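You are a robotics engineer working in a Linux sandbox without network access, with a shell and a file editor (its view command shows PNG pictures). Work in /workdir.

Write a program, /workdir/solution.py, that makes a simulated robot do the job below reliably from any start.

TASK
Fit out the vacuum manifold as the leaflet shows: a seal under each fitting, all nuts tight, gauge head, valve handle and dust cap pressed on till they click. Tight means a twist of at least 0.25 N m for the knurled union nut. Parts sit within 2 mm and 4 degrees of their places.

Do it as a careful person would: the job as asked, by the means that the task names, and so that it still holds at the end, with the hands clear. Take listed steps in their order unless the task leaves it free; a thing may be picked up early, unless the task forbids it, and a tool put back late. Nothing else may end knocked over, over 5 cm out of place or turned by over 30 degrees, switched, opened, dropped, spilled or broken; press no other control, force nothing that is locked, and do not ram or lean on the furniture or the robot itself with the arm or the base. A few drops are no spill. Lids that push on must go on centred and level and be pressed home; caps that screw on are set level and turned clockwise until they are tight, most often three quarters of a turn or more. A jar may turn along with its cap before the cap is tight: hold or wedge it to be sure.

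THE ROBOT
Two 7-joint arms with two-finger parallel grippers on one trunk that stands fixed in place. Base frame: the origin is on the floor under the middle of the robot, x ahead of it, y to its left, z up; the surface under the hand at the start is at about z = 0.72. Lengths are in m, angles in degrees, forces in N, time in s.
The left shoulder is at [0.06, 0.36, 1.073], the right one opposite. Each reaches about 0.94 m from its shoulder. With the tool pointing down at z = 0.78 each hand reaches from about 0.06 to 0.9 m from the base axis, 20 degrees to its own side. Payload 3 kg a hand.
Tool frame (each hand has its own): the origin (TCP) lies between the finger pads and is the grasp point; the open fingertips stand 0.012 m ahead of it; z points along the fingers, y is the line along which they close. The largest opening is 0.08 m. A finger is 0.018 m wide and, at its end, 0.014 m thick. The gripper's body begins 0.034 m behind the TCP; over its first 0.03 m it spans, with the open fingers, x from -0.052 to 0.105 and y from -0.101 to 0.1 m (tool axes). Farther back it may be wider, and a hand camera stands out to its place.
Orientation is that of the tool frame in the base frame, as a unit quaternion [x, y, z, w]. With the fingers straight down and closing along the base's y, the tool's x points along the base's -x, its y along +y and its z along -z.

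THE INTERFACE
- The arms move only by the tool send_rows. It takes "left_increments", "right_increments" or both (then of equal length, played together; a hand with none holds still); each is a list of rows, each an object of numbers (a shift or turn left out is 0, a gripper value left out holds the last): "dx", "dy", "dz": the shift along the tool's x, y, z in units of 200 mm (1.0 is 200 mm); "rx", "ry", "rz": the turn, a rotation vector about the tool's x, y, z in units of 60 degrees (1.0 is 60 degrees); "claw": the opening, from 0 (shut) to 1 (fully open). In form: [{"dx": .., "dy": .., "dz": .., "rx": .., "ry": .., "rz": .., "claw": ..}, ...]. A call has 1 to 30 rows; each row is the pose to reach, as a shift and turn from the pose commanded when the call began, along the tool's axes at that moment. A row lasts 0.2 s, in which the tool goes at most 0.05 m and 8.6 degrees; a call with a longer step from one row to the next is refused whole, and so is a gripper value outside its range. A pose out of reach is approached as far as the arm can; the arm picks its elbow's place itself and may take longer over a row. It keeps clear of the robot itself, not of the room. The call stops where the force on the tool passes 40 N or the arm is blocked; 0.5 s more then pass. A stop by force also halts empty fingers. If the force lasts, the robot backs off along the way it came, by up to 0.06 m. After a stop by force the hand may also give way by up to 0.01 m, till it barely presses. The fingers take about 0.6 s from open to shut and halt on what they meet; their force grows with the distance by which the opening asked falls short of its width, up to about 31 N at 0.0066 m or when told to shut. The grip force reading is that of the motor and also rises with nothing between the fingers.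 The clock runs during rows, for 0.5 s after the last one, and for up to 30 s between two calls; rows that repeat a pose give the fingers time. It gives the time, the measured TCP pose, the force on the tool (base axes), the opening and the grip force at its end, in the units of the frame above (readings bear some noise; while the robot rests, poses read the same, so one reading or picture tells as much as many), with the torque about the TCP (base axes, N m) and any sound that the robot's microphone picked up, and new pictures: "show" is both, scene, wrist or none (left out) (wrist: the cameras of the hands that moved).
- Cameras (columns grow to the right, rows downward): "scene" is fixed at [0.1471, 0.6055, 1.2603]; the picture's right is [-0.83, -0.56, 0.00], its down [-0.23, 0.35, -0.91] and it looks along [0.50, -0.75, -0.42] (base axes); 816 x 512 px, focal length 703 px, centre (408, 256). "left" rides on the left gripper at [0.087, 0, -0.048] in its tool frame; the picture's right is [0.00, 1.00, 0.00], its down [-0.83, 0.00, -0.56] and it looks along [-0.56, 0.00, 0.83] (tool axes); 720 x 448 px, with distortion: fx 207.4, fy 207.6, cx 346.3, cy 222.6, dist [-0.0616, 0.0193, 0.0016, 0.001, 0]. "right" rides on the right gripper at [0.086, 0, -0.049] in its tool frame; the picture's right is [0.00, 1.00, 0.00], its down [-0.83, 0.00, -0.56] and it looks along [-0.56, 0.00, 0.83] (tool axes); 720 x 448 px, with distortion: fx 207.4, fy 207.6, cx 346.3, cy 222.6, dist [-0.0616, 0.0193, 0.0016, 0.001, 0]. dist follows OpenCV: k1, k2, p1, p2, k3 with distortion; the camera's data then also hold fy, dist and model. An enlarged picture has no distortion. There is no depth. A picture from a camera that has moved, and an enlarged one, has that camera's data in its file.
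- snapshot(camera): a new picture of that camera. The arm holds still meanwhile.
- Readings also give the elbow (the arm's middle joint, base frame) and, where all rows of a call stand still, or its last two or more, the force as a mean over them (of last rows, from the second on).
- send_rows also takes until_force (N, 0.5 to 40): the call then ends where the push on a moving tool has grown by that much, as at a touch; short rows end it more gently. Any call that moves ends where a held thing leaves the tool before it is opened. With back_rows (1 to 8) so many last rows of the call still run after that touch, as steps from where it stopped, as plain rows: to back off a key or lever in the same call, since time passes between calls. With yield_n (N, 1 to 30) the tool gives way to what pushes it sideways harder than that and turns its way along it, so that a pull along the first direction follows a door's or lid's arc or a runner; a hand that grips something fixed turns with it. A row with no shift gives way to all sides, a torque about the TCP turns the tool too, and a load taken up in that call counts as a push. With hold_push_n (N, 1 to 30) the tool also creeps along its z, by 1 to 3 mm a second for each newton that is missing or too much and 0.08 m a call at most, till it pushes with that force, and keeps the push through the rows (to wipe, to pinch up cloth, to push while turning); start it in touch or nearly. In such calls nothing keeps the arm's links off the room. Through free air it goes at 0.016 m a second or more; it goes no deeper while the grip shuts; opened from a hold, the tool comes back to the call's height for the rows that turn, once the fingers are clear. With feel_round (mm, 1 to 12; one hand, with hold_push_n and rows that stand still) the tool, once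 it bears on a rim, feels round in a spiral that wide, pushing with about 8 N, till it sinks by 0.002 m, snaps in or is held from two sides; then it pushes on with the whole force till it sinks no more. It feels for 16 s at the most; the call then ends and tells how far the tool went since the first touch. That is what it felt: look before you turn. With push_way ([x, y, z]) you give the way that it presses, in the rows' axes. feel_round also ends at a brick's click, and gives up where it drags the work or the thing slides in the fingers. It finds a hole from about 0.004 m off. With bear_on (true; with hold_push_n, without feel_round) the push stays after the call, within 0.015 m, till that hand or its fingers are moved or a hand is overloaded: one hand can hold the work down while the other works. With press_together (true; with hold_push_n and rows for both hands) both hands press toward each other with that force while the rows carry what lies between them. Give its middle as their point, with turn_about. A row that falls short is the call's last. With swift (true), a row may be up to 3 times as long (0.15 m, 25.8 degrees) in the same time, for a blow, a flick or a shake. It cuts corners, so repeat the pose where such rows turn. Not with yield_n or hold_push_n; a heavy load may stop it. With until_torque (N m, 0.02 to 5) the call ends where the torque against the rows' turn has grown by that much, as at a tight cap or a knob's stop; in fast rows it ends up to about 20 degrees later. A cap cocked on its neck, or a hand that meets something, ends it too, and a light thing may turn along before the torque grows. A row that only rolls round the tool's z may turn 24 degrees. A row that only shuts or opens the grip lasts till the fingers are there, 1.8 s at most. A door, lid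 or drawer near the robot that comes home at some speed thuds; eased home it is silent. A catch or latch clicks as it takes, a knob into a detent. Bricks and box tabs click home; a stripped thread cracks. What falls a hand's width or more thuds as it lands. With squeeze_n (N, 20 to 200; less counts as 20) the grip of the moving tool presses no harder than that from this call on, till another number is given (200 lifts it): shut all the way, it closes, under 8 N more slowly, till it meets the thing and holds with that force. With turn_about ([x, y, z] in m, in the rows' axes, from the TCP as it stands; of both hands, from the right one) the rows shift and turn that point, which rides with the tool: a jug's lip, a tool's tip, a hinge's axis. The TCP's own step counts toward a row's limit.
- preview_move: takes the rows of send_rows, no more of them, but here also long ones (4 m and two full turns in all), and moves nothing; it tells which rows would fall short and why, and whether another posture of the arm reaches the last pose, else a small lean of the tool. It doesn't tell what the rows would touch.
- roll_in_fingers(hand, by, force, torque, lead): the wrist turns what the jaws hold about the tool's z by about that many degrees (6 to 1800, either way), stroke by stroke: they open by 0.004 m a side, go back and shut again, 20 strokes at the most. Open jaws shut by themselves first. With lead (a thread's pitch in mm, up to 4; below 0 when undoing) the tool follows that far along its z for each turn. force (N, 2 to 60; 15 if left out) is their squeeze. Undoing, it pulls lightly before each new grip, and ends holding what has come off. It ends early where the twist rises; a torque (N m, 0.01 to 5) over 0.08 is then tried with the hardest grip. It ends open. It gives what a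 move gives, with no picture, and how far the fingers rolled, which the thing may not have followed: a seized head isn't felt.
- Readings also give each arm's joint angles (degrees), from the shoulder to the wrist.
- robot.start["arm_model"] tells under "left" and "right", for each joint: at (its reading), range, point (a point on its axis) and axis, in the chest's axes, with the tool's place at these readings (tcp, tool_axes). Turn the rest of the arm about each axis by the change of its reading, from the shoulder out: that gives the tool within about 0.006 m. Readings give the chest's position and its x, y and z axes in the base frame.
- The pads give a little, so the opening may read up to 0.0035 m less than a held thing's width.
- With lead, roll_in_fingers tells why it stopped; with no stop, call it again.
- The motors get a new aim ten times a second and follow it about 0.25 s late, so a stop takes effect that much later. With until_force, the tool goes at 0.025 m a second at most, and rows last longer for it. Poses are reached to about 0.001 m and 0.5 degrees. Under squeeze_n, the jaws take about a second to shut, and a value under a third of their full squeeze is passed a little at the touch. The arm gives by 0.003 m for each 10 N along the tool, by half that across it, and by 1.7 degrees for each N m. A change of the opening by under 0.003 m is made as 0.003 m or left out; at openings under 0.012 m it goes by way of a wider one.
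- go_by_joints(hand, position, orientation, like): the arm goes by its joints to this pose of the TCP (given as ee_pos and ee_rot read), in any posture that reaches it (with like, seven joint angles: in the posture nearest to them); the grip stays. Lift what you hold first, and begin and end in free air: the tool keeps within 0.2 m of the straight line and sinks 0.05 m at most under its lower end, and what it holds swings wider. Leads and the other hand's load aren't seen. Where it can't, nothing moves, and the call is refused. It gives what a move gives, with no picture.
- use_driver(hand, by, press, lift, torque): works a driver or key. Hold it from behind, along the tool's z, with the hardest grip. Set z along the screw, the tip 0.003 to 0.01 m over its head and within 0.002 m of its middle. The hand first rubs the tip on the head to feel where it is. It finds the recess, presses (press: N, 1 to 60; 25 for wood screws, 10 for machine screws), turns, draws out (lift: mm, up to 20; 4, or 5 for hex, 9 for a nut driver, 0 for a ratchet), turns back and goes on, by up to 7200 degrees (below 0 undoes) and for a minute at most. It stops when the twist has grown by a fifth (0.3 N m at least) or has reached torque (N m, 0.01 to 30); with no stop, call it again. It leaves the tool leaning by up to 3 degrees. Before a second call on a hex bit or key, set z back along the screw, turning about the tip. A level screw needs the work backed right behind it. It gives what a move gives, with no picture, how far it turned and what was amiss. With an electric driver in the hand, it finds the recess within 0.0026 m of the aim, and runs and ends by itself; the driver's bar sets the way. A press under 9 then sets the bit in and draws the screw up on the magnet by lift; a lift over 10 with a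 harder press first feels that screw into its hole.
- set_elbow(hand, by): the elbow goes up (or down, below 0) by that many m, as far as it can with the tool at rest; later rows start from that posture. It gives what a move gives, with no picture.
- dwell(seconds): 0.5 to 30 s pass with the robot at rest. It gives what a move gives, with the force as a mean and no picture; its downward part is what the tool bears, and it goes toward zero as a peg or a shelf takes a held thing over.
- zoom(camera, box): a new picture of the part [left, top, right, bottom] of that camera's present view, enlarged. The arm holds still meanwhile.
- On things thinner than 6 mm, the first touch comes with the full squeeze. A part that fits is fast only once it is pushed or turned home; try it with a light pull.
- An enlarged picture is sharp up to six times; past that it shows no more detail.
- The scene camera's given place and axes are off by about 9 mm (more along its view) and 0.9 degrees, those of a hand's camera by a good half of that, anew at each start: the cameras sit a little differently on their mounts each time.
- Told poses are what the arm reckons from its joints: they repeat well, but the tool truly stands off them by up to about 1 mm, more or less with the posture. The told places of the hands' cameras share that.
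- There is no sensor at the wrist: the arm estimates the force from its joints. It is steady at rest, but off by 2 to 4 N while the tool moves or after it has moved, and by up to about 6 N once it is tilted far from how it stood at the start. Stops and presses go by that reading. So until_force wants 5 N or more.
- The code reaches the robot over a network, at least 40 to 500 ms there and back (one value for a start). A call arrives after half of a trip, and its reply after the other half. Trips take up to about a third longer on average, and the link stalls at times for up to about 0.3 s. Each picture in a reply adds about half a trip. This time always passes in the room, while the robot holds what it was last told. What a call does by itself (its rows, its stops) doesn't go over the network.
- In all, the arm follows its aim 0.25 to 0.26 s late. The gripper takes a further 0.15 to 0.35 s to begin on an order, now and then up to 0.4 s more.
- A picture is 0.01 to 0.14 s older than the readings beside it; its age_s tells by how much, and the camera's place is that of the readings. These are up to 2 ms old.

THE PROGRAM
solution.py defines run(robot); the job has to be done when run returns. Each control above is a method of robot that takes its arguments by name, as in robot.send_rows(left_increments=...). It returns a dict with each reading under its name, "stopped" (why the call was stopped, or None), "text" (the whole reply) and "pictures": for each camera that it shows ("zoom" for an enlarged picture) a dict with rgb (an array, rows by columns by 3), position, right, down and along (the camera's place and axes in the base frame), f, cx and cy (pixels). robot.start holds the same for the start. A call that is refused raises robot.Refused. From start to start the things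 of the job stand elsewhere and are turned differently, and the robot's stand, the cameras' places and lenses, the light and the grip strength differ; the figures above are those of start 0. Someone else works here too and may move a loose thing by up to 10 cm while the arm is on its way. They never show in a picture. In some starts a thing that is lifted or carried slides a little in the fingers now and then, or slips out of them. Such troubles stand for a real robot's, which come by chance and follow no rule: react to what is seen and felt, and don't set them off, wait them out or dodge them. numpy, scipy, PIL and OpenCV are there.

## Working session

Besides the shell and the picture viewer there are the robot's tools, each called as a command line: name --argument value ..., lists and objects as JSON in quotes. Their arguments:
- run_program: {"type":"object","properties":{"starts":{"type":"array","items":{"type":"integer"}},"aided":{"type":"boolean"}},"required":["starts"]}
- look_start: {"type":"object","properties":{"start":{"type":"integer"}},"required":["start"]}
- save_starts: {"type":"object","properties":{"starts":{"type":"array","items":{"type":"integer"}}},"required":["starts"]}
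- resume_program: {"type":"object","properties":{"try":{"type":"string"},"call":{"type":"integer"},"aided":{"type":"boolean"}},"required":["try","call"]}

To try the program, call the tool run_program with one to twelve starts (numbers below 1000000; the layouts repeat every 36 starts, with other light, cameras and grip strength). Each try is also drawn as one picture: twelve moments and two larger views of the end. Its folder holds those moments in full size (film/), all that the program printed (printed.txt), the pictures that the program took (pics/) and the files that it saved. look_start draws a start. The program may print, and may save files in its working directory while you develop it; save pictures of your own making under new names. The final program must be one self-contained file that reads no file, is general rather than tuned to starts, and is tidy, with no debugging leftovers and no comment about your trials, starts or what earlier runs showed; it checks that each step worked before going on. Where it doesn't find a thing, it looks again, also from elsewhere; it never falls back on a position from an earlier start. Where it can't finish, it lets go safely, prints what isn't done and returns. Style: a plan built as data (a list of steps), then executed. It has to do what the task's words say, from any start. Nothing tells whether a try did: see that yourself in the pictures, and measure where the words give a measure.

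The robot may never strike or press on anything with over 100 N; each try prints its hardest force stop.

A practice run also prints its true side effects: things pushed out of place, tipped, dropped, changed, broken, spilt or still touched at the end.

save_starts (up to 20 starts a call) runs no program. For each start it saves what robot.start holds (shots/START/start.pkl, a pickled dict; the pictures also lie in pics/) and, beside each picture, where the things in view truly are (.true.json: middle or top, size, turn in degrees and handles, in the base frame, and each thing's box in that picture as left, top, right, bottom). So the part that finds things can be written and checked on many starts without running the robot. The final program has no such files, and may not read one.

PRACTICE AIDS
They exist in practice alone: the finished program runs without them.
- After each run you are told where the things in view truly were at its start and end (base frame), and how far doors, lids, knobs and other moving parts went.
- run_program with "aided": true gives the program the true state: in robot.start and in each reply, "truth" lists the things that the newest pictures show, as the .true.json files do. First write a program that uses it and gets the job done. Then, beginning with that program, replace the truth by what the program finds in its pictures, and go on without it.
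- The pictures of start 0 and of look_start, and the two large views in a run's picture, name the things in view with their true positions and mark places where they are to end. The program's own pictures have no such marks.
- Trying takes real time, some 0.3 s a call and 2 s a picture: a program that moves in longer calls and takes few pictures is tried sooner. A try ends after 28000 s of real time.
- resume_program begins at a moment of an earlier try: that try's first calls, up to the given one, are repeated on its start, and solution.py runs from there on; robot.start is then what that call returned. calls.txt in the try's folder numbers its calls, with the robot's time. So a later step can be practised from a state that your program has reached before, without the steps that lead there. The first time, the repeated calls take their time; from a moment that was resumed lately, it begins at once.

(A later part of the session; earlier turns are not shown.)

```bash
cd /workdir && cat src/c_view.py src/d_bench.py
```

```text
# ---------------------------------------------------------------- pictures

@dataclass
class Fit:
    shape: Shape
    base: np.ndarray
    axis: np.ndarray
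    score: float = 0.0  # the share of the visible outline that lies on edges
    share: float = 1.0  # the share of the outline that is visible

    @property
    def centre(self):
        return self.base + self.shape.middle * self.axis

    def turned(self, axis):
        return Fit(self.shape, self.centre - self.shape.middle * axis, axis)

    def carried(self, origin, axes):
        """This fit, given in a frame with that origin and those axes, in the base frame."""
        return Fit(self.shape, origin + axes @ self.base, axes @ self.axis, self.score, self.share)

    def within(self, origin, axes):
        """This fit in a frame with that origin and those axes."""
        return self.carried(-origin @ axes, axes.T)

    @property
    def screen(self):
        return functools.partial(self.shape.hides, self.base, self.axis)


@dataclass
class Camera:
    mount: np.ndarray = field(default_factory=lambda: np.zeros(6))  # its shift and turn from where it is told to be
    table: np.ndarray = None                                        # the log colour that the table has in its pictures


class View:
    """An enlarged picture from a hand camera, with its edges. Screens tell which points are hidden in it."""

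    def __init__(self, picture, camera, screens=(), scale=1.0):
        self.rgb = cv2.resize(picture["rgb"], None, fx=scale, fy=scale, interpolation=cv2.INTER_AREA)
        self.camera, self.screens = camera, list(screens)
        self.f, self.centre = scale * picture["f"], scale * np.array([picture["cx"], picture["cy"]]) - 0.5
        self.told_axes = Rotation.from_matrix(np.array([picture[k] for k in ("right", "down", "along")]).T).as_matrix()
        self.told_eye = np.array(picture["position"], float)
        self.size = np.array(self.rgb.shape[1::-1])
        self.remount(camera.mount)
        self.find_edges()

    def remount(self, mount):
        """Correct the told camera pose by a shift and a turn in the camera's own axes."""
        self.eye = self.told_eye + self.told_axes @ mount[:3]
        self.axes = self.told_axes @ spin(mount[3:])

    def logs(self, blur):
        return np.log(cv2.GaussianBlur(self.rgb.astype(np.float32), (0, 0), blur) + 30)

    def find_edges(self):
        image = self.logs(0.9)
        gx = cv2.Scharr(image, -1, 1, 0, scale=1 / 32)
        gy = cv2.Scharr(image, -1, 0, 1, scale=1 / 32)
        xx, yy, xy = (gx * gx).sum(2), (gy * gy).sum(2), (gx * gy).sum(2)
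        strength = np.sqrt(np.hypot(xx - yy, 2 * xy))
        angle = 0.5 * np.arctan2(2 * xy, xx - yy)
        floor = max(0.008, 2.6 * float(np.percentile(strength, 35)))
        nx, ny = np.cos(angle), np.sin(angle)
        cols, rows = np.meshgrid(*(np.arange(n, dtype=np.float32) for n in self.size))
        ahead = cv2.remap(strength, cols + nx, rows + ny, cv2.INTER_LINEAR, borderValue=9)
        behind = cv2.remap(strength, cols - nx, rows - ny, cv2.INTER_LINEAR, borderValue=9)
        crest = (strength > floor) & (strength >= ahead) & (strength > behind)
        s, a, b = strength[crest], ahead[crest], behind[crest]
        self.normals = np.column_stack([nx[crest], ny[crest]]).astype(float)
        self.edges = np.column_stack([cols[crest], rows[crest]]) + self.normals * (0.5 * (a - b) / (2 * s - a - b))[:, None]
        self.weights = s * s / (s * s + (1.8 * floor) ** 2)
        self.tree = cKDTree(self.edges)
        self.grain = np.zeros(strength.shape + (2,), np.float32)
        self.grain[crest] = self.weights[:, None] * np.column_stack([np.cos(2 * angle[crest]), np.sin(2 * angle[crest])])
        self.crest, self.blurred = crest, (None, None)

    def only(self, wanted):
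        """This view with only some of its edges."""
        view = copy.copy(self)
        view.grain, view.weights, view.blurred = self.grain.copy(), self.weights * wanted, (None, None)
        view.grain[self.crest] *= wanted[:, None]
        return view

    def project(self, points):
        local = (points - self.eye) @ self.axes
        return local[..., :2] / np.maximum(local[..., 2:], 1e-3) * self.f + self.centre

    def on_level(self, pixels, z):
        flat = (np.asarray(pixels, float) - self.centre) / self.f
        rays = np.concatenate([flat, np.ones(flat.shape[:-1] + (1,))], axis=-1) @ self.axes.T
        return self.eye + rays * ((z - self.eye[2]) / np.minimum(rays[..., 2:], -0.05))

    def shows(self, points, margin=2):
        pixels = self.project(points)
        return np.all((pixels >= margin) & (pixels <= self.size - 1 - margin), axis=-1)

    def clear(self, points, screens=()):
        """Which points are in the picture and not hidden."""
        keep = self.shows(points)
        for screen in (*self.screens, *screens):
            keep[keep] = ~screen(points[keep], self.eye)
        return keep

    def pixel(self, point):
        """The size of a pixel at a point."""
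        return max((point - self.eye) @ self.axes[:, 2], 0.02) / self.f

    def trace(self, fit, step, screens=()):
        """A part's outline where the picture can show it: points, pixels, normals, and the share that is left."""
        points, tangents = fit.shape.outline(fit.base, fit.axis, self.eye, step)
        keep = self.clear(points, screens)
        pixels = self.project(points[keep])
        run = self.project(points[keep] + 1e-5 * tangents[keep]) - pixels
        run /= np.linalg.norm(run, axis=1, keepdims=True) + 1e-12
        return points[keep], pixels, run[:, ::-1] * [-1, 1], float(keep.mean())

    def match(self, pixels, normals, gate):
        """For each outline point, how far along its normal the nearest edge of like direction lies, and its weight."""
        far, index = self.tree.query(pixels, k=10, distance_upper_bound=gate + 1.0)
        index = np.minimum(index, len(self.edges) - 1)
        far = np.where(np.abs(np.einsum("nkc,nc->nk", self.normals[index], normals)) > 0.92, far, np.inf)
        rows, best = np.arange(len(pixels)), far.argmin(axis=1)
        chosen = index[rows, best]
        gap = np.sum((self.edges[chosen] - pixels) * normals, axis=1)
        return gap, np.isfinite(far[rows, best]) * np.clip(1 - (gap / gate) ** 2, 0, 1) ** 2 * self.weights[chosen]

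    def sweep(self, fit, shifts, blur, screens=()):
        """The shift of a part at which edges of like direction, blurred by so many pixels, best cover its outline."""
        points, _, normals, share = self.trace(fit, max(1.5 * MM, 4 * self.pixel(fit.base)), screens)
        if len(points) < 12:
            return Fit(fit.shape, fit.base, fit.axis, 0.0, share)
        if self.blurred[0] != blur:
            self.blurred = blur, cv2.GaussianBlur(self.grain, (0, 0), blur) * (2.5 * blur)
        wanted = np.column_stack([normals[:, 0] ** 2 - normals[:, 1] ** 2, 2 * normals[:, 0] * normals[:, 1]]).astype(np.float32)
        local = ((points - self.eye) @ self.axes).astype(np.float32)
        scores = []
        for chunk in np.array_split((shifts @ self.axes).astype(np.float32), len(shifts) // 1000 + 1):
            scale = np.float32(self.f) / np.maximum(local[:, 2] + chunk[:, 2:], 1e-3)
            cols, rows = ((local[:, k] + chunk[:, k:k + 1]) * scale + np.float32(self.centre[k]) for k in (0, 1))
            found = cv2.remap(self.blurred[1], cols, rows, cv2.INTER_LINEAR)
            scores.append(np.clip(found[..., 0] * wanted[:, 0] + found[..., 1] * wanted[:, 1], -0.3, 1.0).mean(axis=1))
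        scores = np.concatenate(scores)
        return Fit(fit.shape, fit.base + shifts[scores.argmax()], fit.axis, float(scores.max()), share)

    def tint(self, fit, screens=()):
        """The tint of a part's visible surface."""
        points = fit.shape.surface(fit.base, fit.axis)[::13]
        points = points[self.clear(points, [fit.screen, *screens])]
        if not len(points):
            return GREY
        cols, rows = np.round(self.project(points)).astype(int).T
        red, green, blue = np.median(np.log(self.rgb[rows, cols] + 30.0), axis=0) - self.camera.table
        return red - green, blue - green


def settle(views, fit, ways, turns=(), screens=(), gates=(3.0, 2.2, 1.6, 1.2, 1.2)):
    """Draw a part's outline onto the nearest edges. Ways and turns are the shifts and rotation vectors that it may well take."""
    ways, turns = np.reshape(ways, (-1, 3)), np.radians(np.reshape(turns, (-1, 3)))
    moved = np.zeros(len(ways) + len(turns))
    for gate in gates:
        stiffness, pull, weights, shares = np.eye(len(moved)), -moved, [], []
        for view in views:
            points, pixels, normals, share = view.trace(fit, max(0.7 * MM, 2.5 * view.pixel(fit.base)), screens)
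            shares.append(share)
            if len(points) < 12:
                continue
            gap, weight = view.match(pixels, normals, gate)
            motions = [*ways, *(np.cross(turn, points - fit.centre) for turn in turns)]
            slopes = np.array([np.sum((view.project(points + 0.01 * m) - pixels) * normals, axis=1) / 0.01 for m in motions])
            stiffness, pull = stiffness + slopes * weight @ slopes.T / 1.5 ** 2, pull + slopes * weight @ gap / 1.5 ** 2
            weights.append(weight)
        if not weights:
            return Fit(fit.shape, fit.base, fit.axis, 0.0, 0.0)
        change = np.linalg.solve(stiffness, pull)
        moved += change
        axis = spin(np.degrees(change[len(ways):] @ turns)) @ fit.axis
        fit = Fit(fit.shape, fit.centre + change[:len(ways)] @ ways - fit.shape.middle * axis, axis,
                  float(np.concatenate(weights).mean()), max(shares))
    return fit


def best(fits):
    return max(fits, key=lambda fit: fit.score * min(1.0, 0.3 + fit.share * 1.4))


def unless(fit, rival):
    """A fit, unless its rival is clearly better."""
    return rival if rival.score > 1.2 * fit.score else fit


def locate(view, fit, ways, turns=(), screens=()):
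    """Fit a part that may have shifted by up to each of the ways, and turned by about each of the turns."""
    pixel = view.pixel(fit.centre)
    sight = unit(fit.centre - view.eye)
    reaches = np.linalg.norm(ways, axis=1)
    directions = np.array(ways) / reaches[:, None]
    seen = np.maximum(np.linalg.norm(np.cross(directions, sight), axis=1), fit.shape.radius / np.linalg.norm(fit.centre - view.eye))
    blur = max(1.5, round(float(np.max(reaches * seen)) / pixel / 24, 1))
    shifts = lattice(*zip(directions, reaches, 1.4 * blur * pixel / seen))
    axes = [spin(np.array(signs) @ np.reshape(turns, (-1, 3))) @ fit.axis for signs in itertools.product((0, -1, 1), repeat=len(turns))]
    fit = best(view.sweep(Fit(shape, fit.base, fit.axis).turned(axis), shifts, blur, screens)
               for axis in axes for shape in fit.shape.variants(3))
    shifts = lattice(*zip(directions, np.minimum(reaches, 1.5 * blur * pixel / seen), 1.2 * pixel / seen))
    fit = best(view.sweep(Fit(shape, fit.base, fit.axis), shifts, 1.2, screens) for shape in fit.shape.variants(16))
    return settle([view], fit, ways, turns, screens)


def level(reach):
    return [reach * AHEAD, reach * LEFT]


def facing(view, point, reach, depth):
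    """Ways across and along the line of sight."""
    sight = unit(point - view.eye)
    return [reach * way for way in across(sight)] + [depth * sight]


# ---------------------------------------------------------------- the bench

PITCH = 78 * MM
PORT_TOP = TABLE + 76 * MM
PLATE = 6 * MM
SPOT = 48 * MM
STRANGE = 75 * MM  # how high a thing is taken to be that is none of the job's


@dataclass(eq=False)
class Part:
    kind: Kind
    fit: Fit = None      # where it is; None while it is lost or in a hand
    fast: bool = False   # screwed tight or clicked home
    turned: float = 0.0  # degrees, since it was set on
    detours: int = 0     # how often it was put down on the table


class Relief:
    """Heights over the bench, on a grid of millimetres."""

    ORIGIN = np.array([0.15, -0.95])
    SIZE = (1050, 1550)

    def __init__(self, heights=None, fits=()):
        self.heights = np.full(self.SIZE, TABLE, np.float32) if heights is None else heights.astype(np.float32)
        for fit in fits:
            points = fit.shape.surface(fit.base, fit.axis)
            np.maximum.at(self.heights, self.cells(points), points[:, 2].astype(np.float32))

    @classmethod
    def grid(cls, every=1):
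        xs, ys = (cls.ORIGIN[k] + np.arange(0, cls.SIZE[k], every) * MM for k in (0, 1))
        return np.stack(np.broadcast_arrays(xs[:, None], ys, TABLE), axis=-1).astype(np.float32)

    def cells(self, points):
        return tuple(np.clip((points[..., k] - self.ORIGIN[k]) / MM + 0.5, 0, self.SIZE[k] - 1).astype(int) for k in (0, 1))

    def at(self, points):
        return self.heights[self.cells(points)]

    def gap(self, points):
        """The least height of the points over the relief."""
        return float(np.min(points[:, 2] - self.at(points)))

    def widened(self, margin):
        size = 2 * round(margin / MM) + 1
        return Relief(cv2.dilate(self.heights, cv2.getStructuringElement(cv2.MORPH_ELLIPSE, (size, size))))

    def screen(self, points, eye):
        ray = unit(eye - points)
        steps = points[:, None] + ray[:, None] * np.linspace(4 * MM, 0.15, 60)[:, None]
        return np.any((self.at(steps) > steps[..., 2] + 2 * MM) & (steps[..., 2] < eye[2]), axis=1)


class Bench:
    """What stands where: the manifold, the leaflets, other people's things, and the parts of the job."""

    def __init__(self, ports, views):
        self.ports = ports
        self.along = unit(ports[0] - ports[-1])
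        self.front = np.cross(UP, self.along)
        self.stacks = [[Part(PORT, Fit(PORT.shape, port, UP), True)] for port in ports]
        self.parts = [Part(kind) for kind in STOCK]
        self.fixed = self.manifold()
        self.mistaken = []  # fits that a closer look did not bear out
        self.note_leaflets(views)
        self.note_lines(views)

    def manifold(self):
        offset = Relief.grid() - self.ports.mean(axis=0).astype(np.float32)
        along, front = np.abs(offset @ self.along) / MM, offset @ self.front / MM

        def tube(radius, length):
            return (33 + np.sqrt(np.maximum(radius ** 2 - front ** 2, 0))) * (np.abs(front) <= radius) * (along <= length)

        plate = PLATE / MM * (along <= 161) * (front <= 52) * (front >= -39)
        bolts = 11 * (np.abs(along - 150) <= 6) * ((np.abs(front - 42) <= 6) | (np.abs(front + 29) <= 6))
        saddles = 33 * (np.abs(along - 78) <= 10) * (np.abs(front) <= 28)
        return TABLE + np.max([plate, bolts, saddles, tube(20, 155), tube(24, 156) * (along >= 147)], axis=0) * MM

    def relief(self, without=(), strange=STRANGE, more=()):
        """The bench with the parts on it. Strange things are taken to be so high."""
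        parts = [stack[0] for stack in self.stacks] + self.parts
        fits = [part.fit for part in parts if part.fit and part not in without]
        return Relief(np.maximum(self.fixed, TABLE + self.strange * strange), [*fits, *more])

    def on_plate(self, fit):
        """A fit on the table, raised and tipped as it would rest if it lies on the manifold's base plate."""
        floor = Relief(np.minimum(self.fixed, TABLE + PLATE))
        if floor.gap(fit.shape.surface(fit.base, fit.axis)) > -MM:
            return fit
        tipped = [fit.turned(spin(turn) @ fit.axis) for turn in lattice((AHEAD, 15, 3), (LEFT, 15, 3))]
        rests = [replace(one, base=one.base - floor.gap(one.shape.surface(one.base, one.axis)) * UP) for one in tipped]
        return min(rests, key=lambda rest: rest.centre[2] + 0.02 * MM * angle_between(rest.axis, fit.axis))

    def missing(self):
        return [part for part in self.parts if not part.fit]

    def loose(self):
        return [part for part in self.parts if part.fit and not any(part in stack for stack in self.stacks)]

    def fitted(self, kind, port):
        return next((part for part in self.stacks[port] if part.kind is kind), None)

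    def seat(self, kind, port, fast=False):
        return Fit(kind.shape, self.ports[port] + (kind.seat - fast * kind.sinks) * MM * UP, UP)

    def pile(self, port):
        """A port with all that is on it, as one shape."""
        shape = PORT.shape
        for part in self.stacks[port][1:]:
            shape = shape.under(part.kind.shape, part.fit.base[2] - PORT_TOP)
        return Fit(shape, self.ports[port], UP)

    def note_leaflets(self, views):
        """A big white patch is a leaflet: a board that leans back from its near edge."""
        def white(view):
            return closed((view.logs(1.0) - view.camera.table).min(axis=2) > 0.3, 7, 7)

        grid = Relief.grid(3)
        mask = opened((vote(views, grid, white) > 0.6) & ((grid - self.ports[0]) @ self.front < -0.05), 3, 3)
        count, labels, stats, _ = cv2.connectedComponentsWithStats(cv2.dilate(mask, np.ones((5, 5), np.uint8)))
        for label in range(1, count):
            if stats[label, cv2.CC_STAT_AREA] * (3 * MM) ** 2 > 0.005:
                self.add_board(grid[(labels == label) & (mask > 0)].astype(float))

    def add_board(self, patch):
        hull = patch[ConvexHull(patch[:, :2]).vertices]
        runs = np.roll(hull, -1, axis=0) - hull
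        backs = np.cross(UP, unit(runs))
        k = np.argmax(np.linalg.norm(runs, axis=1) * (backs @ self.front < -0.94))
        foot = patch[(patch - hull[k]) @ backs[k] < 0.02]
        reach = (foot - hull[k]) @ unit(runs[k])
        offset = Relief.grid() - hull[k].astype(np.float32)
        along, back = offset @ unit(runs[k]), offset @ backs[k] + 3 * MM
        inside = (along > reach.min() - 4 * MM) & (along < reach.max() + 4 * MM) & (back > 0) & (back < 0.2)
        self.fixed = np.maximum(self.fixed, TABLE + inside * np.minimum(2.1 * back + 3 * MM, 0.27))

    def note_lines(self, views):
        """Find the yellow lines between workplaces. Till more is known, all that is well beyond one is strange."""
        def yellow(view):
            red, _, blue = (view.logs(1.0) - view.camera.table).transpose(2, 0, 1)
            return red - blue > 0.25

        grid = Relief.grid(2)
        self.paint = opened(closed(vote(views, grid, yellow) > 0.3, 31, 1), 101, 1)
        lines, side = grid[0, self.paint.any(axis=0), 1], Relief.grid()[..., 1]
        self.strange = ((side > lines.min(initial=np.inf, where=lines > self.ports[0][1]) + 0.06)
                        | (side < lines.max(initial=-np.inf, where=lines < self.ports[-1][1]) - 0.06))

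    def note_strangers(self, views):
        """Mark what has crisp edges, is no painted line, and is none of the known things or their shadows; and what is unseen."""
        def crisp(view):
            edges = closed(np.linalg.norm(view.grain, axis=2) > 0.7, 13, 13)
            _, labels, stats, _ = cv2.connectedComponentsWithStats(1 - edges, connectivity=4)
            return (labels == 0) | (stats[labels, cv2.CC_STAT_AREA] * view.pixel(view.on_level(view.size / 2, TABLE)) ** 2 < 0.008)

        grid, relief = Relief.grid(2), self.relief(strange=0).widened(14 * MM)
        odd = vote(views, grid, crisp)
        mask = (odd > 0.6) & (relief.heights[::2, ::2] < TABLE + MM) & (cv2.dilate(self.paint, np.ones((7, 7), np.uint8)) == 0)
        for view in views:
            mask[mask] = ~(view.shows(grid[mask]) & relief.screen(grid[mask], view.eye))
        _, labels, stats, _ = cv2.connectedComponentsWithStats(opened(mask, 6, 6))
        mask = (labels > 0) & (stats[labels, cv2.CC_STAT_AREA] * (2 * MM) ** 2 > (25 * MM) ** 2)
        self.strange, unseen = (cells.repeat(2, axis=0).repeat(2, axis=1) for cells in (mask, odd < 0))
        self.fixed = np.maximum(self.fixed, TABLE + unseen * STRANGE)


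def opened(mask, *size):
    return cv2.morphologyEx(mask.astype(np.uint8), cv2.MORPH_OPEN, np.ones(size, np.uint8))


def closed(mask, *size):
    return cv2.morphologyEx(mask.astype(np.uint8), cv2.MORPH_CLOSE, np.ones(size, np.uint8))


def vote(views, points, marks):
    """For each point, the share of the views of it that mark its pixel; below zero where none shows it."""
    marked, seen = np.zeros((2, *points.shape[:-1]))
    for view in views:
        shown = view.shows(points)
        marked += cv2.remap(marks(view).astype(np.uint8), view.project(points).astype(np.float32), None, cv2.INTER_NEAREST) * shown
        seen += shown
    return np.where(seen > 0, marked / np.maximum(seen, 1), -1)


def busy_spots(views, z, takes):
    """The middles of the squares on a level in which there are edges, each with the views that show it from nearest."""
    spots = {}
    for view in views:
        points = view.on_level(view.edges, z + 8 * MM)
        squares, which = np.unique(np.floor(points[:, :2] / SPOT).astype(int), axis=0, return_inverse=True)
        for square, count in zip(squares, np.bincount(which.ravel(), view.weights * (view.weights > 0.5))):
            middle = np.append((square + 0.5) * SPOT, z)
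            if count * view.pixel(middle) > 12 * MM and view.shows(middle):
                whole = view.shows(middle, SPOT / view.pixel(middle))
                spots.setdefault(tuple(square), []).append((apart(view.eye, middle) - whole, middle, view))
    return [(middle, view) for shown in spots.values() for _, middle, view in sorted(shown, key=lambda s: s[0])[:takes]]


def scan(spots, shape, axes, keep, taken=None):
    """The best distinct free places for a shape that rests on the spots' level with one of the axes: pairs of fit and view."""
    found = []
    for (middle, view), axis in itertools.product(spots, axes):
        step = max(2.6 * view.pixel(middle), 2 * MM)
        shifts = lattice((AHEAD, SPOT / 2 + MM, step), (LEFT, SPOT / 2 + MM, step))
        if taken:
            shifts = shifts[taken.at(middle + shifts) < middle[2] + 8 * MM]
        base = middle + UP * (shape.lift(axis) + shape.lowest) - shape.middle * axis * [1, 1, 0]
        blur = round(step / view.pixel(middle) / 1.3 * 2) / 2
        if len(shifts):
            found.append((best(view.sweep(Fit(variant, base, axis), shifts, blur) for variant in shape.variants(3)), view))
    chosen = []
    for fit, view in sorted(found, key=lambda pair: -pair[0].score * pair[0].share):
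        twin = any(apart(fit.centre, other.centre) < 6 * MM and fit.axis @ other.axis > 0.95 for other, _ in chosen)
        if len(chosen) < keep and not twin:
            chosen.append((fit, view))
    return chosen


def find_ports(views):
    """The tops of the four ports, from the gauge's end, which is on the left of one who reads the labels."""
    fits = [settle([view], fit, level(3 * MM)) for fit, view in scan(busy_spots(views, PORT_TOP, 1), PORT.shape, [UP], 20)]
    rows = []
    for first, last in itertools.permutations(fits, 2):
        if first.base[1] > last.base[1] and abs(apart(first.base, last.base) - 3 * PITCH) < 0.015:
            row = np.linspace(first.base, last.base, 4)
            scores = [max((fit.score for fit in fits if apart(fit.base, port) < 8 * MM), default=0) for port in row]
            rows.append((sum(scores), row))
    score, row = max(rows, key=lambda pair: pair[0], default=(0, None))
    return row if score > 0.9 else None


def calibrate(views, ports):
    """Find how the views' camera sits on its hand from where it shows the ports. Gives the ports' true places too."""
    def row(x):
        heading = np.degrees(np.arctan2(*(ports[0] - ports[-1])[1::-1])) + x[8]
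        return ports.mean(axis=0) + [*x[6:8], 0] + np.outer([1.5, 0.5, -0.5, -1.5], PITCH * bearing(heading))

    def errors(x):
        misses = [x[:6] / [6 * MM, 6 * MM, 6 * MM, 0.5, 0.5, 0.5] / 2]
        for view, port, pixel, size in sightings:
            view.remount(x[:6])
            misses.append((view.project(row(x)[port]) - pixel) * size / (0.2 * MM))
        return np.concatenate(misses)

    x = np.append(views[0].camera.mount, np.zeros(3))
    for reach, depth in ((22 * MM, 12 * MM), (4 * MM, 2 * MM)):
        sightings = []
        for view, (port, top) in itertools.product(views, enumerate(row(x))):
            view.remount(x[:6])
            if view.shows(top, 12 * MM / view.pixel(top)):
                fit = locate(view, Fit(PORT.shape, top, UP), facing(view, top, reach, depth))
                if fit.score > 0.3:
                    sightings.append((view, port, view.project(fit.base), view.pixel(top)))
        if len({view for view, *_ in sightings}) < 3:
            raise Trouble("too few pictures show the ports")
        x = least_squares(errors, x, loss="soft_l1", x_scale=[MM, MM, MM, 1, 1, 1, MM, MM, 1]).x
    if np.median(np.abs(errors(x))) > 3:
        raise Trouble("the pictures of the ports do not agree")
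    views[0].camera.mount = x[:6]
    return row(x)


def identify(bench, views, upright=False, plainly=False, among_strangers=False):
    """Give each of the missing parts the best free place at which the pictures show a thing of its kind."""
    if not bench.missing():
        return
    screens, known = [bench.relief(strange=0).screen], bench.relief(strange=0 if among_strangers else STRANGE).widened(3 * MM)
    known.heights[known.heights < TABLE + PLATE + MM] = TABLE

    def unexplained(view):
        rays = [view.on_level(view.edges, TABLE + height * MM) for height in range(0, 140, 6)]
        return view.only(~np.any([known.at(ray) > ray[:, 2] + MM for ray in rays], axis=0))

    whole = {unexplained(view): view for view in views}
    spots, sightings = busy_spots(whole, TABLE, 2), []
    for kind in dict.fromkeys(part.kind for part in bench.missing()):
        for fit, bare in scan(spots, kind.shape, [UP] if upright else kind.resting_axes(), 10 + 2 * STOCK.count(kind), known):
            view, turns = whole[bare], [] if abs(fit.axis[2]) > 0.9 else [8 * UP]
            fit = locate(view, bench.on_plate(fit), level(4 * MM), turns, screens)
            if fit.score > 0.2 and fit.share > 0.3:
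                fit = settle([other for other in views if other.shows(fit.centre)], fit, level(2 * MM), turns, screens, (2.0, 1.5, 1.5))
                doubts = sum(fit.shape.sections is wrong.shape.sections and apart(fit.centre, wrong.centre) < 5 * MM
                             and fit.axis @ wrong.axis > 0.9 for wrong in bench.mistaken) + 0.6 * (fit.axis[2] < -0.9)
                sightings.append((fit.score * kind.likeness(view.tint(fit, screens)) * 0.7 ** doubts, kind, fit))
    for score, kind, fit in sorted(sightings, key=lambda s: -s[0]):
        waiting = [part for part in bench.missing() if part.kind is kind]
        free = all(apart(fit.centre, other.fit.centre) > 0.7 * (fit.shape.radius + other.fit.shape.radius) for other in bench.loose())
        if waiting and free and score > (0.15 + kind.sure if plainly else 0.22):
            waiting[0].fit = fit
            if among_strangers:
                bench.strange &= Relief(fits=[fit]).widened(20 * MM).heights < TABLE + MM
```

```bash
cd /workdir && cat src/e_arm.py src/f_choice.py
```

```text
# ---------------------------------------------------------------- the arms

# Boxes round the hand in its own frame, in mm: x from and to, y from and to, z from and to.
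PALM = [(-21, 21, -103, 103, -44, -34), (-27, 27, -103, 103, -75, -44)]
BODY = [(-32, 32, -103, 103, -105, -75), (-53, -25, -22, 22, -84, -44), (90, 103, -16, 16, -56, -49), (77, 110, -16, 16, -83, -56),
        (55, 80, -8, 8, -90, -66), (30, 55, -8, 8, -100, -78), (-43, 43, -43, 43, -250, -107), (-40, 40, -88, -43, -146, -110),
        (-12, 12, 43, 100, -126, -115)]
WRIST = lattice((AHEAD, 0.048, 0.012), (LEFT, 0.108, 0.012)) - 0.052 * UP
FLANGE_BACK, WRIST_ASIDE, STRETCH = 0.207, 0.088, 0.7194
HOME_JOINTS = [-22, -40, 0, 158, 0, 62, -22]
FULL_OPENING = 0.08
HEADROOM = 15 * MM
FINEST_PIXEL = 0.22 * MM


def fingers(opening):
    half = opening / MM / 2
    return [(-9, 9, half, half + 14.5, -6, 12), (-9, 9, -half - 14.5, -half, -6, 12),
            (-10.5, 10.5, half, half + 27, -34, -6), (-10.5, 10.5, -half - 27, -half, -34, -6)]


@functools.lru_cache(maxsize=64)
def hull(opening):
    """Points on those faces of the hand that can look down."""
    faces = []
    for boxes, step in ((fingers(opening), 3), (PALM + BODY, 7)):
        for box in boxes:
            xs, ys, zs = (np.linspace(low, high, int((high - low) / step) + 2) for low, high in zip(box[::2], box[1::2]))
            faces += [np.stack(np.meshgrid(*face), axis=-1).reshape(-1, 3) for face in ((xs, ys, zs[-1:]), (xs[[0, -1]], ys, zs))]
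    return np.vstack(faces) * MM


@dataclass
class Pose:
    """A pose of the tool with a level closing line. With no yaw the camera looks ahead; a lean brings the camera down."""
    point: np.ndarray
    yaw: float = 0.0
    lean: float = 0.0

    def axes(self):
        ahead, cos, sin = bearing(self.yaw), np.cos(np.radians(self.lean)), np.sin(np.radians(self.lean))
        return np.column_stack([-cos * ahead - sin * UP, [-ahead[1], ahead[0], 0], sin * ahead - cos * UP])

    def shifted(self, shift):
        return Pose(self.point + shift, self.yaw, self.lean)

    def raised(self, height):
        return self.shifted(height * UP)

    def line_to(self, goal, step, turn):
        """The poses after this one on the way to the goal, at most a step and a turn apart."""
        count = max(np.linalg.norm(goal.point - self.point) / step, np.hypot(goal.yaw - self.yaw, goal.lean - self.lean) / turn)
        return [Pose(self.point + t * (goal.point - self.point), self.yaw + t * (goal.yaw - self.yaw),
                     self.lean + t * (goal.lean - self.lean)) for t in np.linspace(0, 1, int(count) + 2)[1:]]


class Arm:
    """One arm with its gripper and camera. It keeps the pose that it aims at, its readings, and what it holds."""

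    def __init__(self, robot, side):
        self.robot, self.side, self.sign = robot, side, 1 if side == "left" else -1
        self.shoulder = np.array(robot.start["chest position"]) + [0.06, 0.36 * self.sign, 0]
        self.home = Pose(np.array([0.36, 0.48 * self.sign, TABLE + 0.33]))
        self.camera, self.lens = Camera(), robot.start["pictures"][side]
        self.load = self.held = None  # the part in the fingers, and its fit in the tool's frame
        self.shut = self.bumped = self.clicked = False
        self.pose = Pose(np.zeros(3))
        self.note(robot.start)
        self.take_stand()
        self.eye = (np.array(self.lens["position"]) - self.point) @ self.axes
        self.eye_axes = self.axes.T @ np.column_stack([self.lens[k] for k in ("right", "down", "along")])

    def note(self, reply):
        self.point = np.array(reply[f"{self.side}_ee_pos"])
        self.axes = Rotation.from_quat(reply[f"{self.side}_ee_rot"]).as_matrix()
        self.force, self.torque = np.array(reply[f"{self.side}_force"]), np.array(reply[f"{self.side}_torque"])
        self.opening, self.joints = reply[f"{self.side}_opening"], reply[f"{self.side}_joint angles"]

    def take_stand(self):
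        """Reckon the next rows from where the tool is read to be."""
        yaw = np.degrees(np.arctan2(-self.axes[0, 1], self.axes[1, 1]))
        lean = np.degrees(np.arctan2(-self.axes[2, 0], -self.axes[2, 2]))
        self.pose = Pose(self.point, self.pose.yaw + (yaw - self.pose.yaw + 180) % 360 - 180, lean)
        self.origin = self.point, self.axes

    # What the arm can do

    def wrist(self, pose):
        along = pose.axes[:, 2]
        flange = pose.point - FLANGE_BACK * along
        inward = self.shoulder - flange
        return flange + WRIST_ASIDE * unit(inward - (inward @ along) * along)

    def slack(self, pose):
        """How far the arm is from full stretch."""
        return STRETCH - float(np.linalg.norm(self.wrist(pose) - self.shoulder))

    def heading(self, point):
        return float(np.degrees(np.arctan2(*(point - self.shoulder)[1::-1])))

    def twist(self, pose):
        """How far the last joint is from the middle of its range."""
        return abs(pose.yaw - self.heading(self.wrist(pose)) + 45 * self.sign)

    @property
    def wound(self):
        """Whether the shoulder has turned the wrong way round, or is about to."""
        return abs(self.joints[2]) > 50 and self.joints[1] < 15

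    def within_reach(self, pose, slack):
        return pose.shifted(min(0.0, self.slack(pose) - slack) * bearing(self.heading(pose.point)))

    def points(self, pose, opening):
        """Points on the underside of hand and wrist."""
        wrist = self.wrist(pose)
        return np.vstack([pose.point + hull(round(opening, 3)) @ pose.axes.T, wrist + WRIST @ spin(self.heading(wrist) * UP).T])

    def reaches(self, *poses):
        """Whether the robot itself finds a way through the poses."""
        way = []
        for start, goal in zip((self.pose, *poses), poses):
            way += [self.within_reach(pose, 0.03) for pose in start.line_to(goal, 0.2, 60)[:-1]] + [goal]
        rows = self.rows(way)
        return "every row is in reach" in self.robot.preview_move(**{f"{self.side}_increments": rows})["text"]

    # Moving

    def rows(self, poses, opening=None):
        point, axes = self.origin
        rows, last = [], np.zeros(3)
        for pose in poses:
            turn = Rotation.from_matrix(axes.T @ pose.axes).as_rotvec(degrees=True)
            last = min((turn, turn - 360 * unit(turn + 1e-12)), key=lambda way: np.linalg.norm(way - last))
            row = dict(zip(("dx", "dy", "dz", "rx", "ry", "rz"), map(float, [*(pose.point - point) @ axes / 0.2, *last / 60])))
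            rows.append(row if opening is None else {**row, "claw": min(1.0, opening / FULL_OPENING)})
        return rows

    def send(self, poses, opening=None, **options):
        """Play the poses as rows. Tells whether they ran to their end."""
        for first in range(0, len(poses), 30):
            chunk = poses[first:first + 30]
            reply = self.robot.send_rows(**{f"{self.side}_increments": self.rows(chunk, opening)}, **options)
            self.note(reply)
            self.clicked |= "snap" in str(reply.get("heard"))
            if reply["stopped"]:
                self.pose = min(chunk, key=lambda pose: np.linalg.norm(pose.point - self.point) + np.linalg.norm(pose.axes - self.axes))
                self.take_stand()
            else:
                self.pose, self.origin = chunk[-1], (chunk[-1].point, chunk[-1].axes)
            if self.load and (self.opening < 0.4 * self.load.kind.width * MM or "left the tool" in str(reply["stopped"])):
                part, self.load = self.load, None
                raise Lost(f"the {part.kind.name} slipped out of the {self.side} hand", self.point)
            if reply["stopped"]:
                return False
        return True

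    def follow(self, poses, opening=None):
        """Go through free air."""
        step, rows = 0.03 if self.load else 0.045, [self.pose]
        for pose in poses:
            rows += rows[-1].line_to(pose, step, 8)
        self.bumped = not self.send(rows[1:], opening)
        if self.bumped:
            raise Trouble(f"the {self.side} arm was stopped on its way")
        if np.linalg.norm(self.point - self.pose.point) > 8 * MM:
            self.take_stand()

    def aim(self, pose, within=0.5 * MM):
        """Go a short way and make up for what the arm falls short."""
        for _ in range(3):
            if np.linalg.norm(self.point - pose.point) < within and np.linalg.norm(self.axes - pose.axes) < 0.012:
                return
            self.take_stand()
            self.follow([pose])
        if np.linalg.norm(self.point - pose.point) > 3 * MM:
            raise Trouble(f"the {self.side} arm does not get to its place")

    def feel(self, pose, force, step=5 * MM):
        """Go slowly toward a pose. Tells whether the tool touched something."""
        return not self.send(self.pose.line_to(pose, step, 2), until_force=force)

    def travel(self, goal, relief, opening=None):
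        """Go up, across and down to the goal, no higher than the relief calls for."""
        width = max(self.opening, opening or 0)
        poses = [self.within_reach(pose, 3 * MM) for pose in (self.pose, *self.pose.line_to(goal, 0.01, 2.6))]
        lifts = []
        for pose in poses:
            points = self.points(pose, width)
            if self.load:
                fit = self.held.carried(pose.point, pose.axes)
                points = np.vstack([points, fit.shape.surface(fit.base, fit.axis)[::7]])
            lifts.append(max(0.0, HEADROOM - relief.gap(points)))
        poses = [pose.raised(lift) for pose, lift in zip(poses, maximum_filter1d(lifts, 9))]
        if lifts[0] > 0:
            self.follow([poses[0]])
        if abs(self.joints[2]) > 30 and self.joints[1] >= 15:
            self.raise_elbow()
        self.follow([*poses[3:-1:3], poses[-1], poses[-1], goal], opening)

    def raise_elbow(self):
        with contextlib.suppress(self.robot.Refused):
            self.note(self.robot.set_elbow(hand=self.side, by=0.3))
            self.take_stand()

    def go_home(self, relief):
        """Go out of the other arm's way, and take up the posture with the elbow on top."""
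        self.travel(self.home, relief)
        if abs(self.joints[2]) > 12 and self.point[2] > self.home.point[2] - 0.05:
            with contextlib.suppress(self.robot.Refused):
                self.note(self.robot.go_by_joints(hand=self.side, position=self.home.point.tolist(), like=HOME_JOINTS,
                                                  orientation=Rotation.from_matrix(self.home.axes).as_quat().tolist()))
                self.pose = self.home
                self.take_stand()

    def grip(self):
        self.shut = True
        self.send([self.pose], 0.0)

    def release(self, opening):
        self.load, self.shut = None, False
        if not self.send([self.pose], opening):
            self.send([self.pose], opening)

    def come_free(self):
        """Let go of what is not being carried, and rise from what the hand has run into."""
        self.take_stand()
        if self.shut and not self.load:
            self.release(self.opening + 10 * MM)
        if self.bumped:
            self.follow([self.within_reach(self.pose.raised(0.06), 3 * MM)])

    # Looking

    def screen(self):
        """Tells which points the fingers and the palm hide, as they stand now."""
        boxes = np.array(fingers(self.opening) + PALM) * MM
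        lows, highs, point, axes = boxes[:, None, ::2] - MM, boxes[:, None, 1::2] + MM, self.point, self.axes

        def hides(points, eye):
            start, run = (eye - point) @ axes, (points - eye) @ axes + 1e-12
            ends = (lows - start) / run, (highs - start) / run
            return np.any(np.minimum(*ends).max(axis=2) < np.minimum(np.maximum(*ends).min(axis=2), 1), axis=0)
        return hides

    def look(self, point, span):
        """An enlarged picture round a point that shows about so much from top to bottom."""
        local = ((point - self.point) @ self.axes - self.eye) @ self.eye_axes
        flat = local[:2] / max(local[2], 0.02)
        middle = flat * (1 + self.lens["dist"][0] * min(flat @ flat, 2)) * self.lens["f"] + [self.lens["cx"], self.lens["cy"]]
        size = np.array(self.lens["rgb"].shape[1::-1])
        half = size / 2 * np.clip(self.lens["f"] * span / np.linalg.norm(local) / size[1], 1 / 6, 0.6)
        middle = np.clip(middle, half, size - half)
        reply = self.robot.zoom(camera=self.side, box=[int(round(edge)) for edge in (*(middle - half), *(middle + half))])
        picture = reply["pictures"]["zoom"]
        return View(picture, self.camera, [self.screen()], min(1.0, np.linalg.norm(local) / picture["f"] / FINEST_PIXEL))


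@dataclass
class Wrench:
    """A hand that stands open round a nut, with the run of poses through which it can turn it."""
    arm: Arm
    run: list
    opening: float

    @property
    def pace(self):
        return 1 if self.run[0].lean else 3

    def take_hold(self):
        back = [pose for pose in self.run if pose.yaw > self.arm.pose.yaw - 3][::-self.pace]
        self.arm.follow(back[:1])
        self.arm.send(back[1:])
        self.arm.follow(self.run[:1])
        self.arm.grip()

    def let_go(self, twist):
        """Open the fingers. Gives how much of the twist was the nut's."""
        self.arm.release(self.opening)
        return twist - self.arm.torque[2]

    def stroke(self):
        """Turn through the run. Tells whether the nut felt firm, and how far the hand turned."""
        self.take_hold()
        stopped = not self.arm.send(self.run[::self.pace], until_torque=0.6)
        return self.let_go(self.arm.torque[2]) > TIGHT or stopped, self.run[0].yaw - self.arm.pose.yaw

    def strain(self):
        """Turn on in small steps. Gives the most twist that the nut took."""
        self.take_hold()
        twists = []
        for pose in self.run[0].line_to(self.run[3], 1, 3.1):
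            self.arm.follow([pose])
            twists.append(self.arm.torque[2])
            if twists[-1] - min(twists[0], 0) > 2 * TIGHT:
                break
        return self.let_go(max(twists))


# ---------------------------------------------------------------- choosing poses

YAWS = np.arange(-240.0, 241, 10)
LEANS = (0, 5, 10, -10, 20, -20, 28, -28, 36, -36, -44)
PAD_SPOTS = [np.array([x, 0, z]) * MM for z in (3, 6, 9) for x in (0, 3, -3, 6, -6)]
DETOUR_COST = 1.5


@dataclass
class Choice:
    cost: float
    arm: Arm
    pose: Pose
    opening: float
    held: Fit = None
    rest: Fit = None    # how the part comes to rest, if it is put down on the table
    short: float = 0.0  # how far over its seat the part is let go


def cheapest(choices):
    return min(filter(None, choices), key=lambda choice: choice.cost, default=None)


def upright_lean(held):
    """The lean of the tool at which a held part stands upright."""
    return float(np.degrees(np.arctan2(-held.axis[0], -held.axis[2])))


class Room:
    """The room for a hand at some things of its own: it may come close to those, and keeps a margin from the others."""

    GRADES = ((1.5 * MM, 3 * MM, 1.5), (4 * MM, 5 * MM, 0.4), (9 * MM, 5 * MM, 0.0))  # margin, play of each finger, cost

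    def __init__(self, others, own=(), whim=0.0):
        close = cv2.morphologyEx(Relief(fits=own).widened(MM).heights, cv2.MORPH_CLOSE, np.ones((9, 9), np.uint8))
        wide = [(others.widened(margin).heights, margin) for margin, _, _ in self.GRADES]
        self.reliefs = [Relief(np.maximum(close, heights + (heights > TABLE + MM) * margin / 2)) for heights, margin in wide]
        self.whim, self.dice = whim, np.random.default_rng(round(1000 * whim))

    def strain(self, arm, pose):
        """What a pose costs for being awkward."""
        slack, twist = arm.slack(pose), arm.twist(pose)
        if slack < 2 * MM or twist > 150:
            return np.inf
        return (abs(pose.lean) / 25 + abs(pose.yaw) / 600 + 0.4 * (twist / 150) ** 4 + 0.6 * max(0.0, 1 - slack / 0.02)
                + 10 * max(0.0, slack - 0.38) + self.whim * self.dice.random())

    def grade(self, arm, pose, width):
        """What a pose costs for being cramped, and the opening that there is room for."""
        found = np.inf, None
        for relief, (_, play, cost) in zip(self.reliefs, self.GRADES):
            if relief.gap(arm.points(pose, width + 2 * play)) < 1.5 * MM:
                break
            found = cost, width + 2 * play
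        return found

    def pose_for(self, arm, held, centre, lean, width, yaws=YAWS, track=()):
        """The best pose with this lean that has a held part's centre at a point, and that can go on along a track of shifts."""
        poses = [Pose(centre - Pose(centre, yaw, lean).axes @ held.centre, yaw, lean) for yaw in yaws]
        found = None
        for strain, pose in sorted(((self.strain(arm, pose), pose) for pose in poses), key=lambda pair: pair[0]):
            if strain >= (found.cost if found else np.inf):
                break
            cost, opening = self.grade(arm, pose, width)
            for shift in track:
                if cost < np.inf:
                    cost = max(cost, self.grade(arm, pose.shifted(shift), width)[0], self.strain(arm, pose.shifted(shift)) - strain)
            if cost < np.inf:
                found = cheapest([found, Choice(strain + cost, arm, pose, opening, held)])
        return found

    def seating(self, arm, kind, held, seat, spare=2 * MM, **options):
        """The best pose that has a held part on its seat, or from which it slides there, but for a last bit to spare."""
        lean = upright_lean(held)
        for short in sorted({0, kind.slides * MM}):
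            found = abs(lean) < 37 and self.pose_for(arm, held, seat.centre + (short + spare) * UP, lean, kind.width * MM, **options)
            if found:
                return replace(found, cost=found.cost + 0.6 * bool(short), pose=found.pose.raised(-spare), short=short)
        return None

    def setting_down(self, arm, kind, held, spot, may_lie):
        """The best pose that stands a held part on a spot of the table or, if the wrist cannot, lays it there."""
        choices = []
        for tilt in (0, kind.lying, -kind.lying) if may_lie else (0,):
            wanted = (upright_lean(held) + tilt + 180) % 360 - 180
            for lean in np.unique(np.clip(wanted, (-44, -52, -60), (30, 35, 40))):
                axis = Pose(spot, 0, lean).axes @ held.axis
                centre = spot + (kind.shape.lift(axis) + kind.shape.middle * axis[2] + 2 * MM) * UP
                found = abs(lean - wanted) < 20 and self.pose_for(arm, held, centre, lean, kind.width * MM)
                if found:
                    axis = unit(Pose(spot, found.pose.yaw, wanted).axes @ held.axis) if tilt else UP
                    rest = Fit(kind.shape, spot + kind.shape.lift(axis) * UP - kind.shape.middle * axis * [1, 1, 0], axis)
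                    cost = found.cost + DETOUR_COST * (1 + 5 * bool(tilt)) + abs(lean - wanted) / 10
                    choices.append(replace(found, cost=cost, pose=found.pose.raised(-2 * MM), rest=rest))
        return cheapest(choices)


def grips(part):
    """The ways to hold a part, the plainest first: a cost, the part in the tool's frame, the lean and the yaws that give it."""
    axis, groups = np.sign(part.fit.axis[2]) * UP, [YAWS]
    if abs(part.fit.axis[2]) < 0.985:
        axis = part.fit.axis
        heading = np.degrees(np.arctan2(axis[1], axis[0]))
        groups = [heading + np.array([-360, 0, 360]), heading + np.array([-180, 180])]
    found = []
    for yaws, lean, (rank, hold), spot in itertools.product(groups, LEANS, enumerate(part.kind.holds), PAD_SPOTS):
        along = axis @ Pose(spot, yaws[0], lean).axes
        cost = 0.1 * rank + 12 * (spot[0] / 0.03) ** 2 + 25 * (spot[2] - 3 * MM)
        found.append((cost, Fit(part.kind.shape, spot - hold * MM * along, along), lean, yaws))
    return sorted(found, key=lambda grip: grip[0] + abs(grip[2]) / 25)


def carries(arms, part, room, endings):
    """Ways to take a part and get rid of it again, the best first. Each ending gives a choice for an arm and a grip, or None."""
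    found = []
    for cost, held, lean, yaws in grips(part):
        if len(found) > 4 and cost + abs(lean) / 25 > found[0][0]:
            break
        for arm in arms:
            take = room.pose_for(arm, held, part.fit.centre, lean, part.kind.width * MM, yaws)
            give = take and cheapest(ending(arm, held) for ending in endings)
            if give:
                found.append((cost + take.cost + give.cost, take, give))
                found.sort(key=lambda way: way[0])
    return found


def sweeps(arms, room, nut, top):
    """The runs of poses in which a hand can turn a nut clockwise with its palm over the fitting's top, the best first."""
    found = []
    for arm, lean in itertools.product(arms, LEANS[:8]):
        slant = np.radians(abs(lean))
        tips = max(nut.base[2] + 14 * MM, top + (6 * np.tan(slant) - 46 / np.cos(slant)) * MM)
        middle = np.array([*nut.base[:2], tips])
        poses = [Pose(middle - 12 * MM * Pose(middle, yaw, lean).axes[:, 2], yaw, lean) for yaw in np.arange(240.0, -241, -6)]
        free = [arm.slack(pose) > 4 * MM and arm.twist(pose) < 135 and room.grade(arm, pose, NUT.width * MM)[0] < 1 for pose in poses]
        for usable, group in itertools.groupby(zip(free, poses), key=lambda pair: pair[0]):
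            run = [pose for _, pose in group]
            if usable and len(run) > 6:
                found.append((abs(lean) / 10 + 40 / len(run) + room.whim * room.dice.random(), arm, run))
    return [(arm, run) for _, arm, run in sorted(found, key=lambda way: way[0])]


def tracks(arms, relief, seal):
    """Free straight tracks along the table that end where a hand can well take the seal, the shortest first."""
    room, floor, found = Room(relief), relief.widened(19 * MM), []
    plain = [(held, lean) for cost, held, lean, _ in grips(seal) if held.centre[2] > 8 * MM and abs(lean) <= 20]
    for way in bearing(np.arange(0, 360, 7.5)):
        track = np.arange(1, 41)[:, None] * 0.01 * way
        heights = floor.at(seal.fit.base + track)
        free = (heights < TABLE + 7 * MM) & (heights <= np.minimum.accumulate(np.append(floor.at(seal.fit.base), heights))[1:])
        for count in range(3, int(np.cumprod(free).sum()) + 1, 3):
            end = seal.fit.centre + track[count - 1]
            takes = (room.pose_for(arm, held, end, lean, SEAL.width * MM, YAWS[::2]) for held, lean in plain for arm in arms)
            if heights[count - 1] < TABLE + MM and any(take and take.cost < 1.5 for take in takes):
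                found.append(track[:count])
                break
    return sorted(found, key=len)
```

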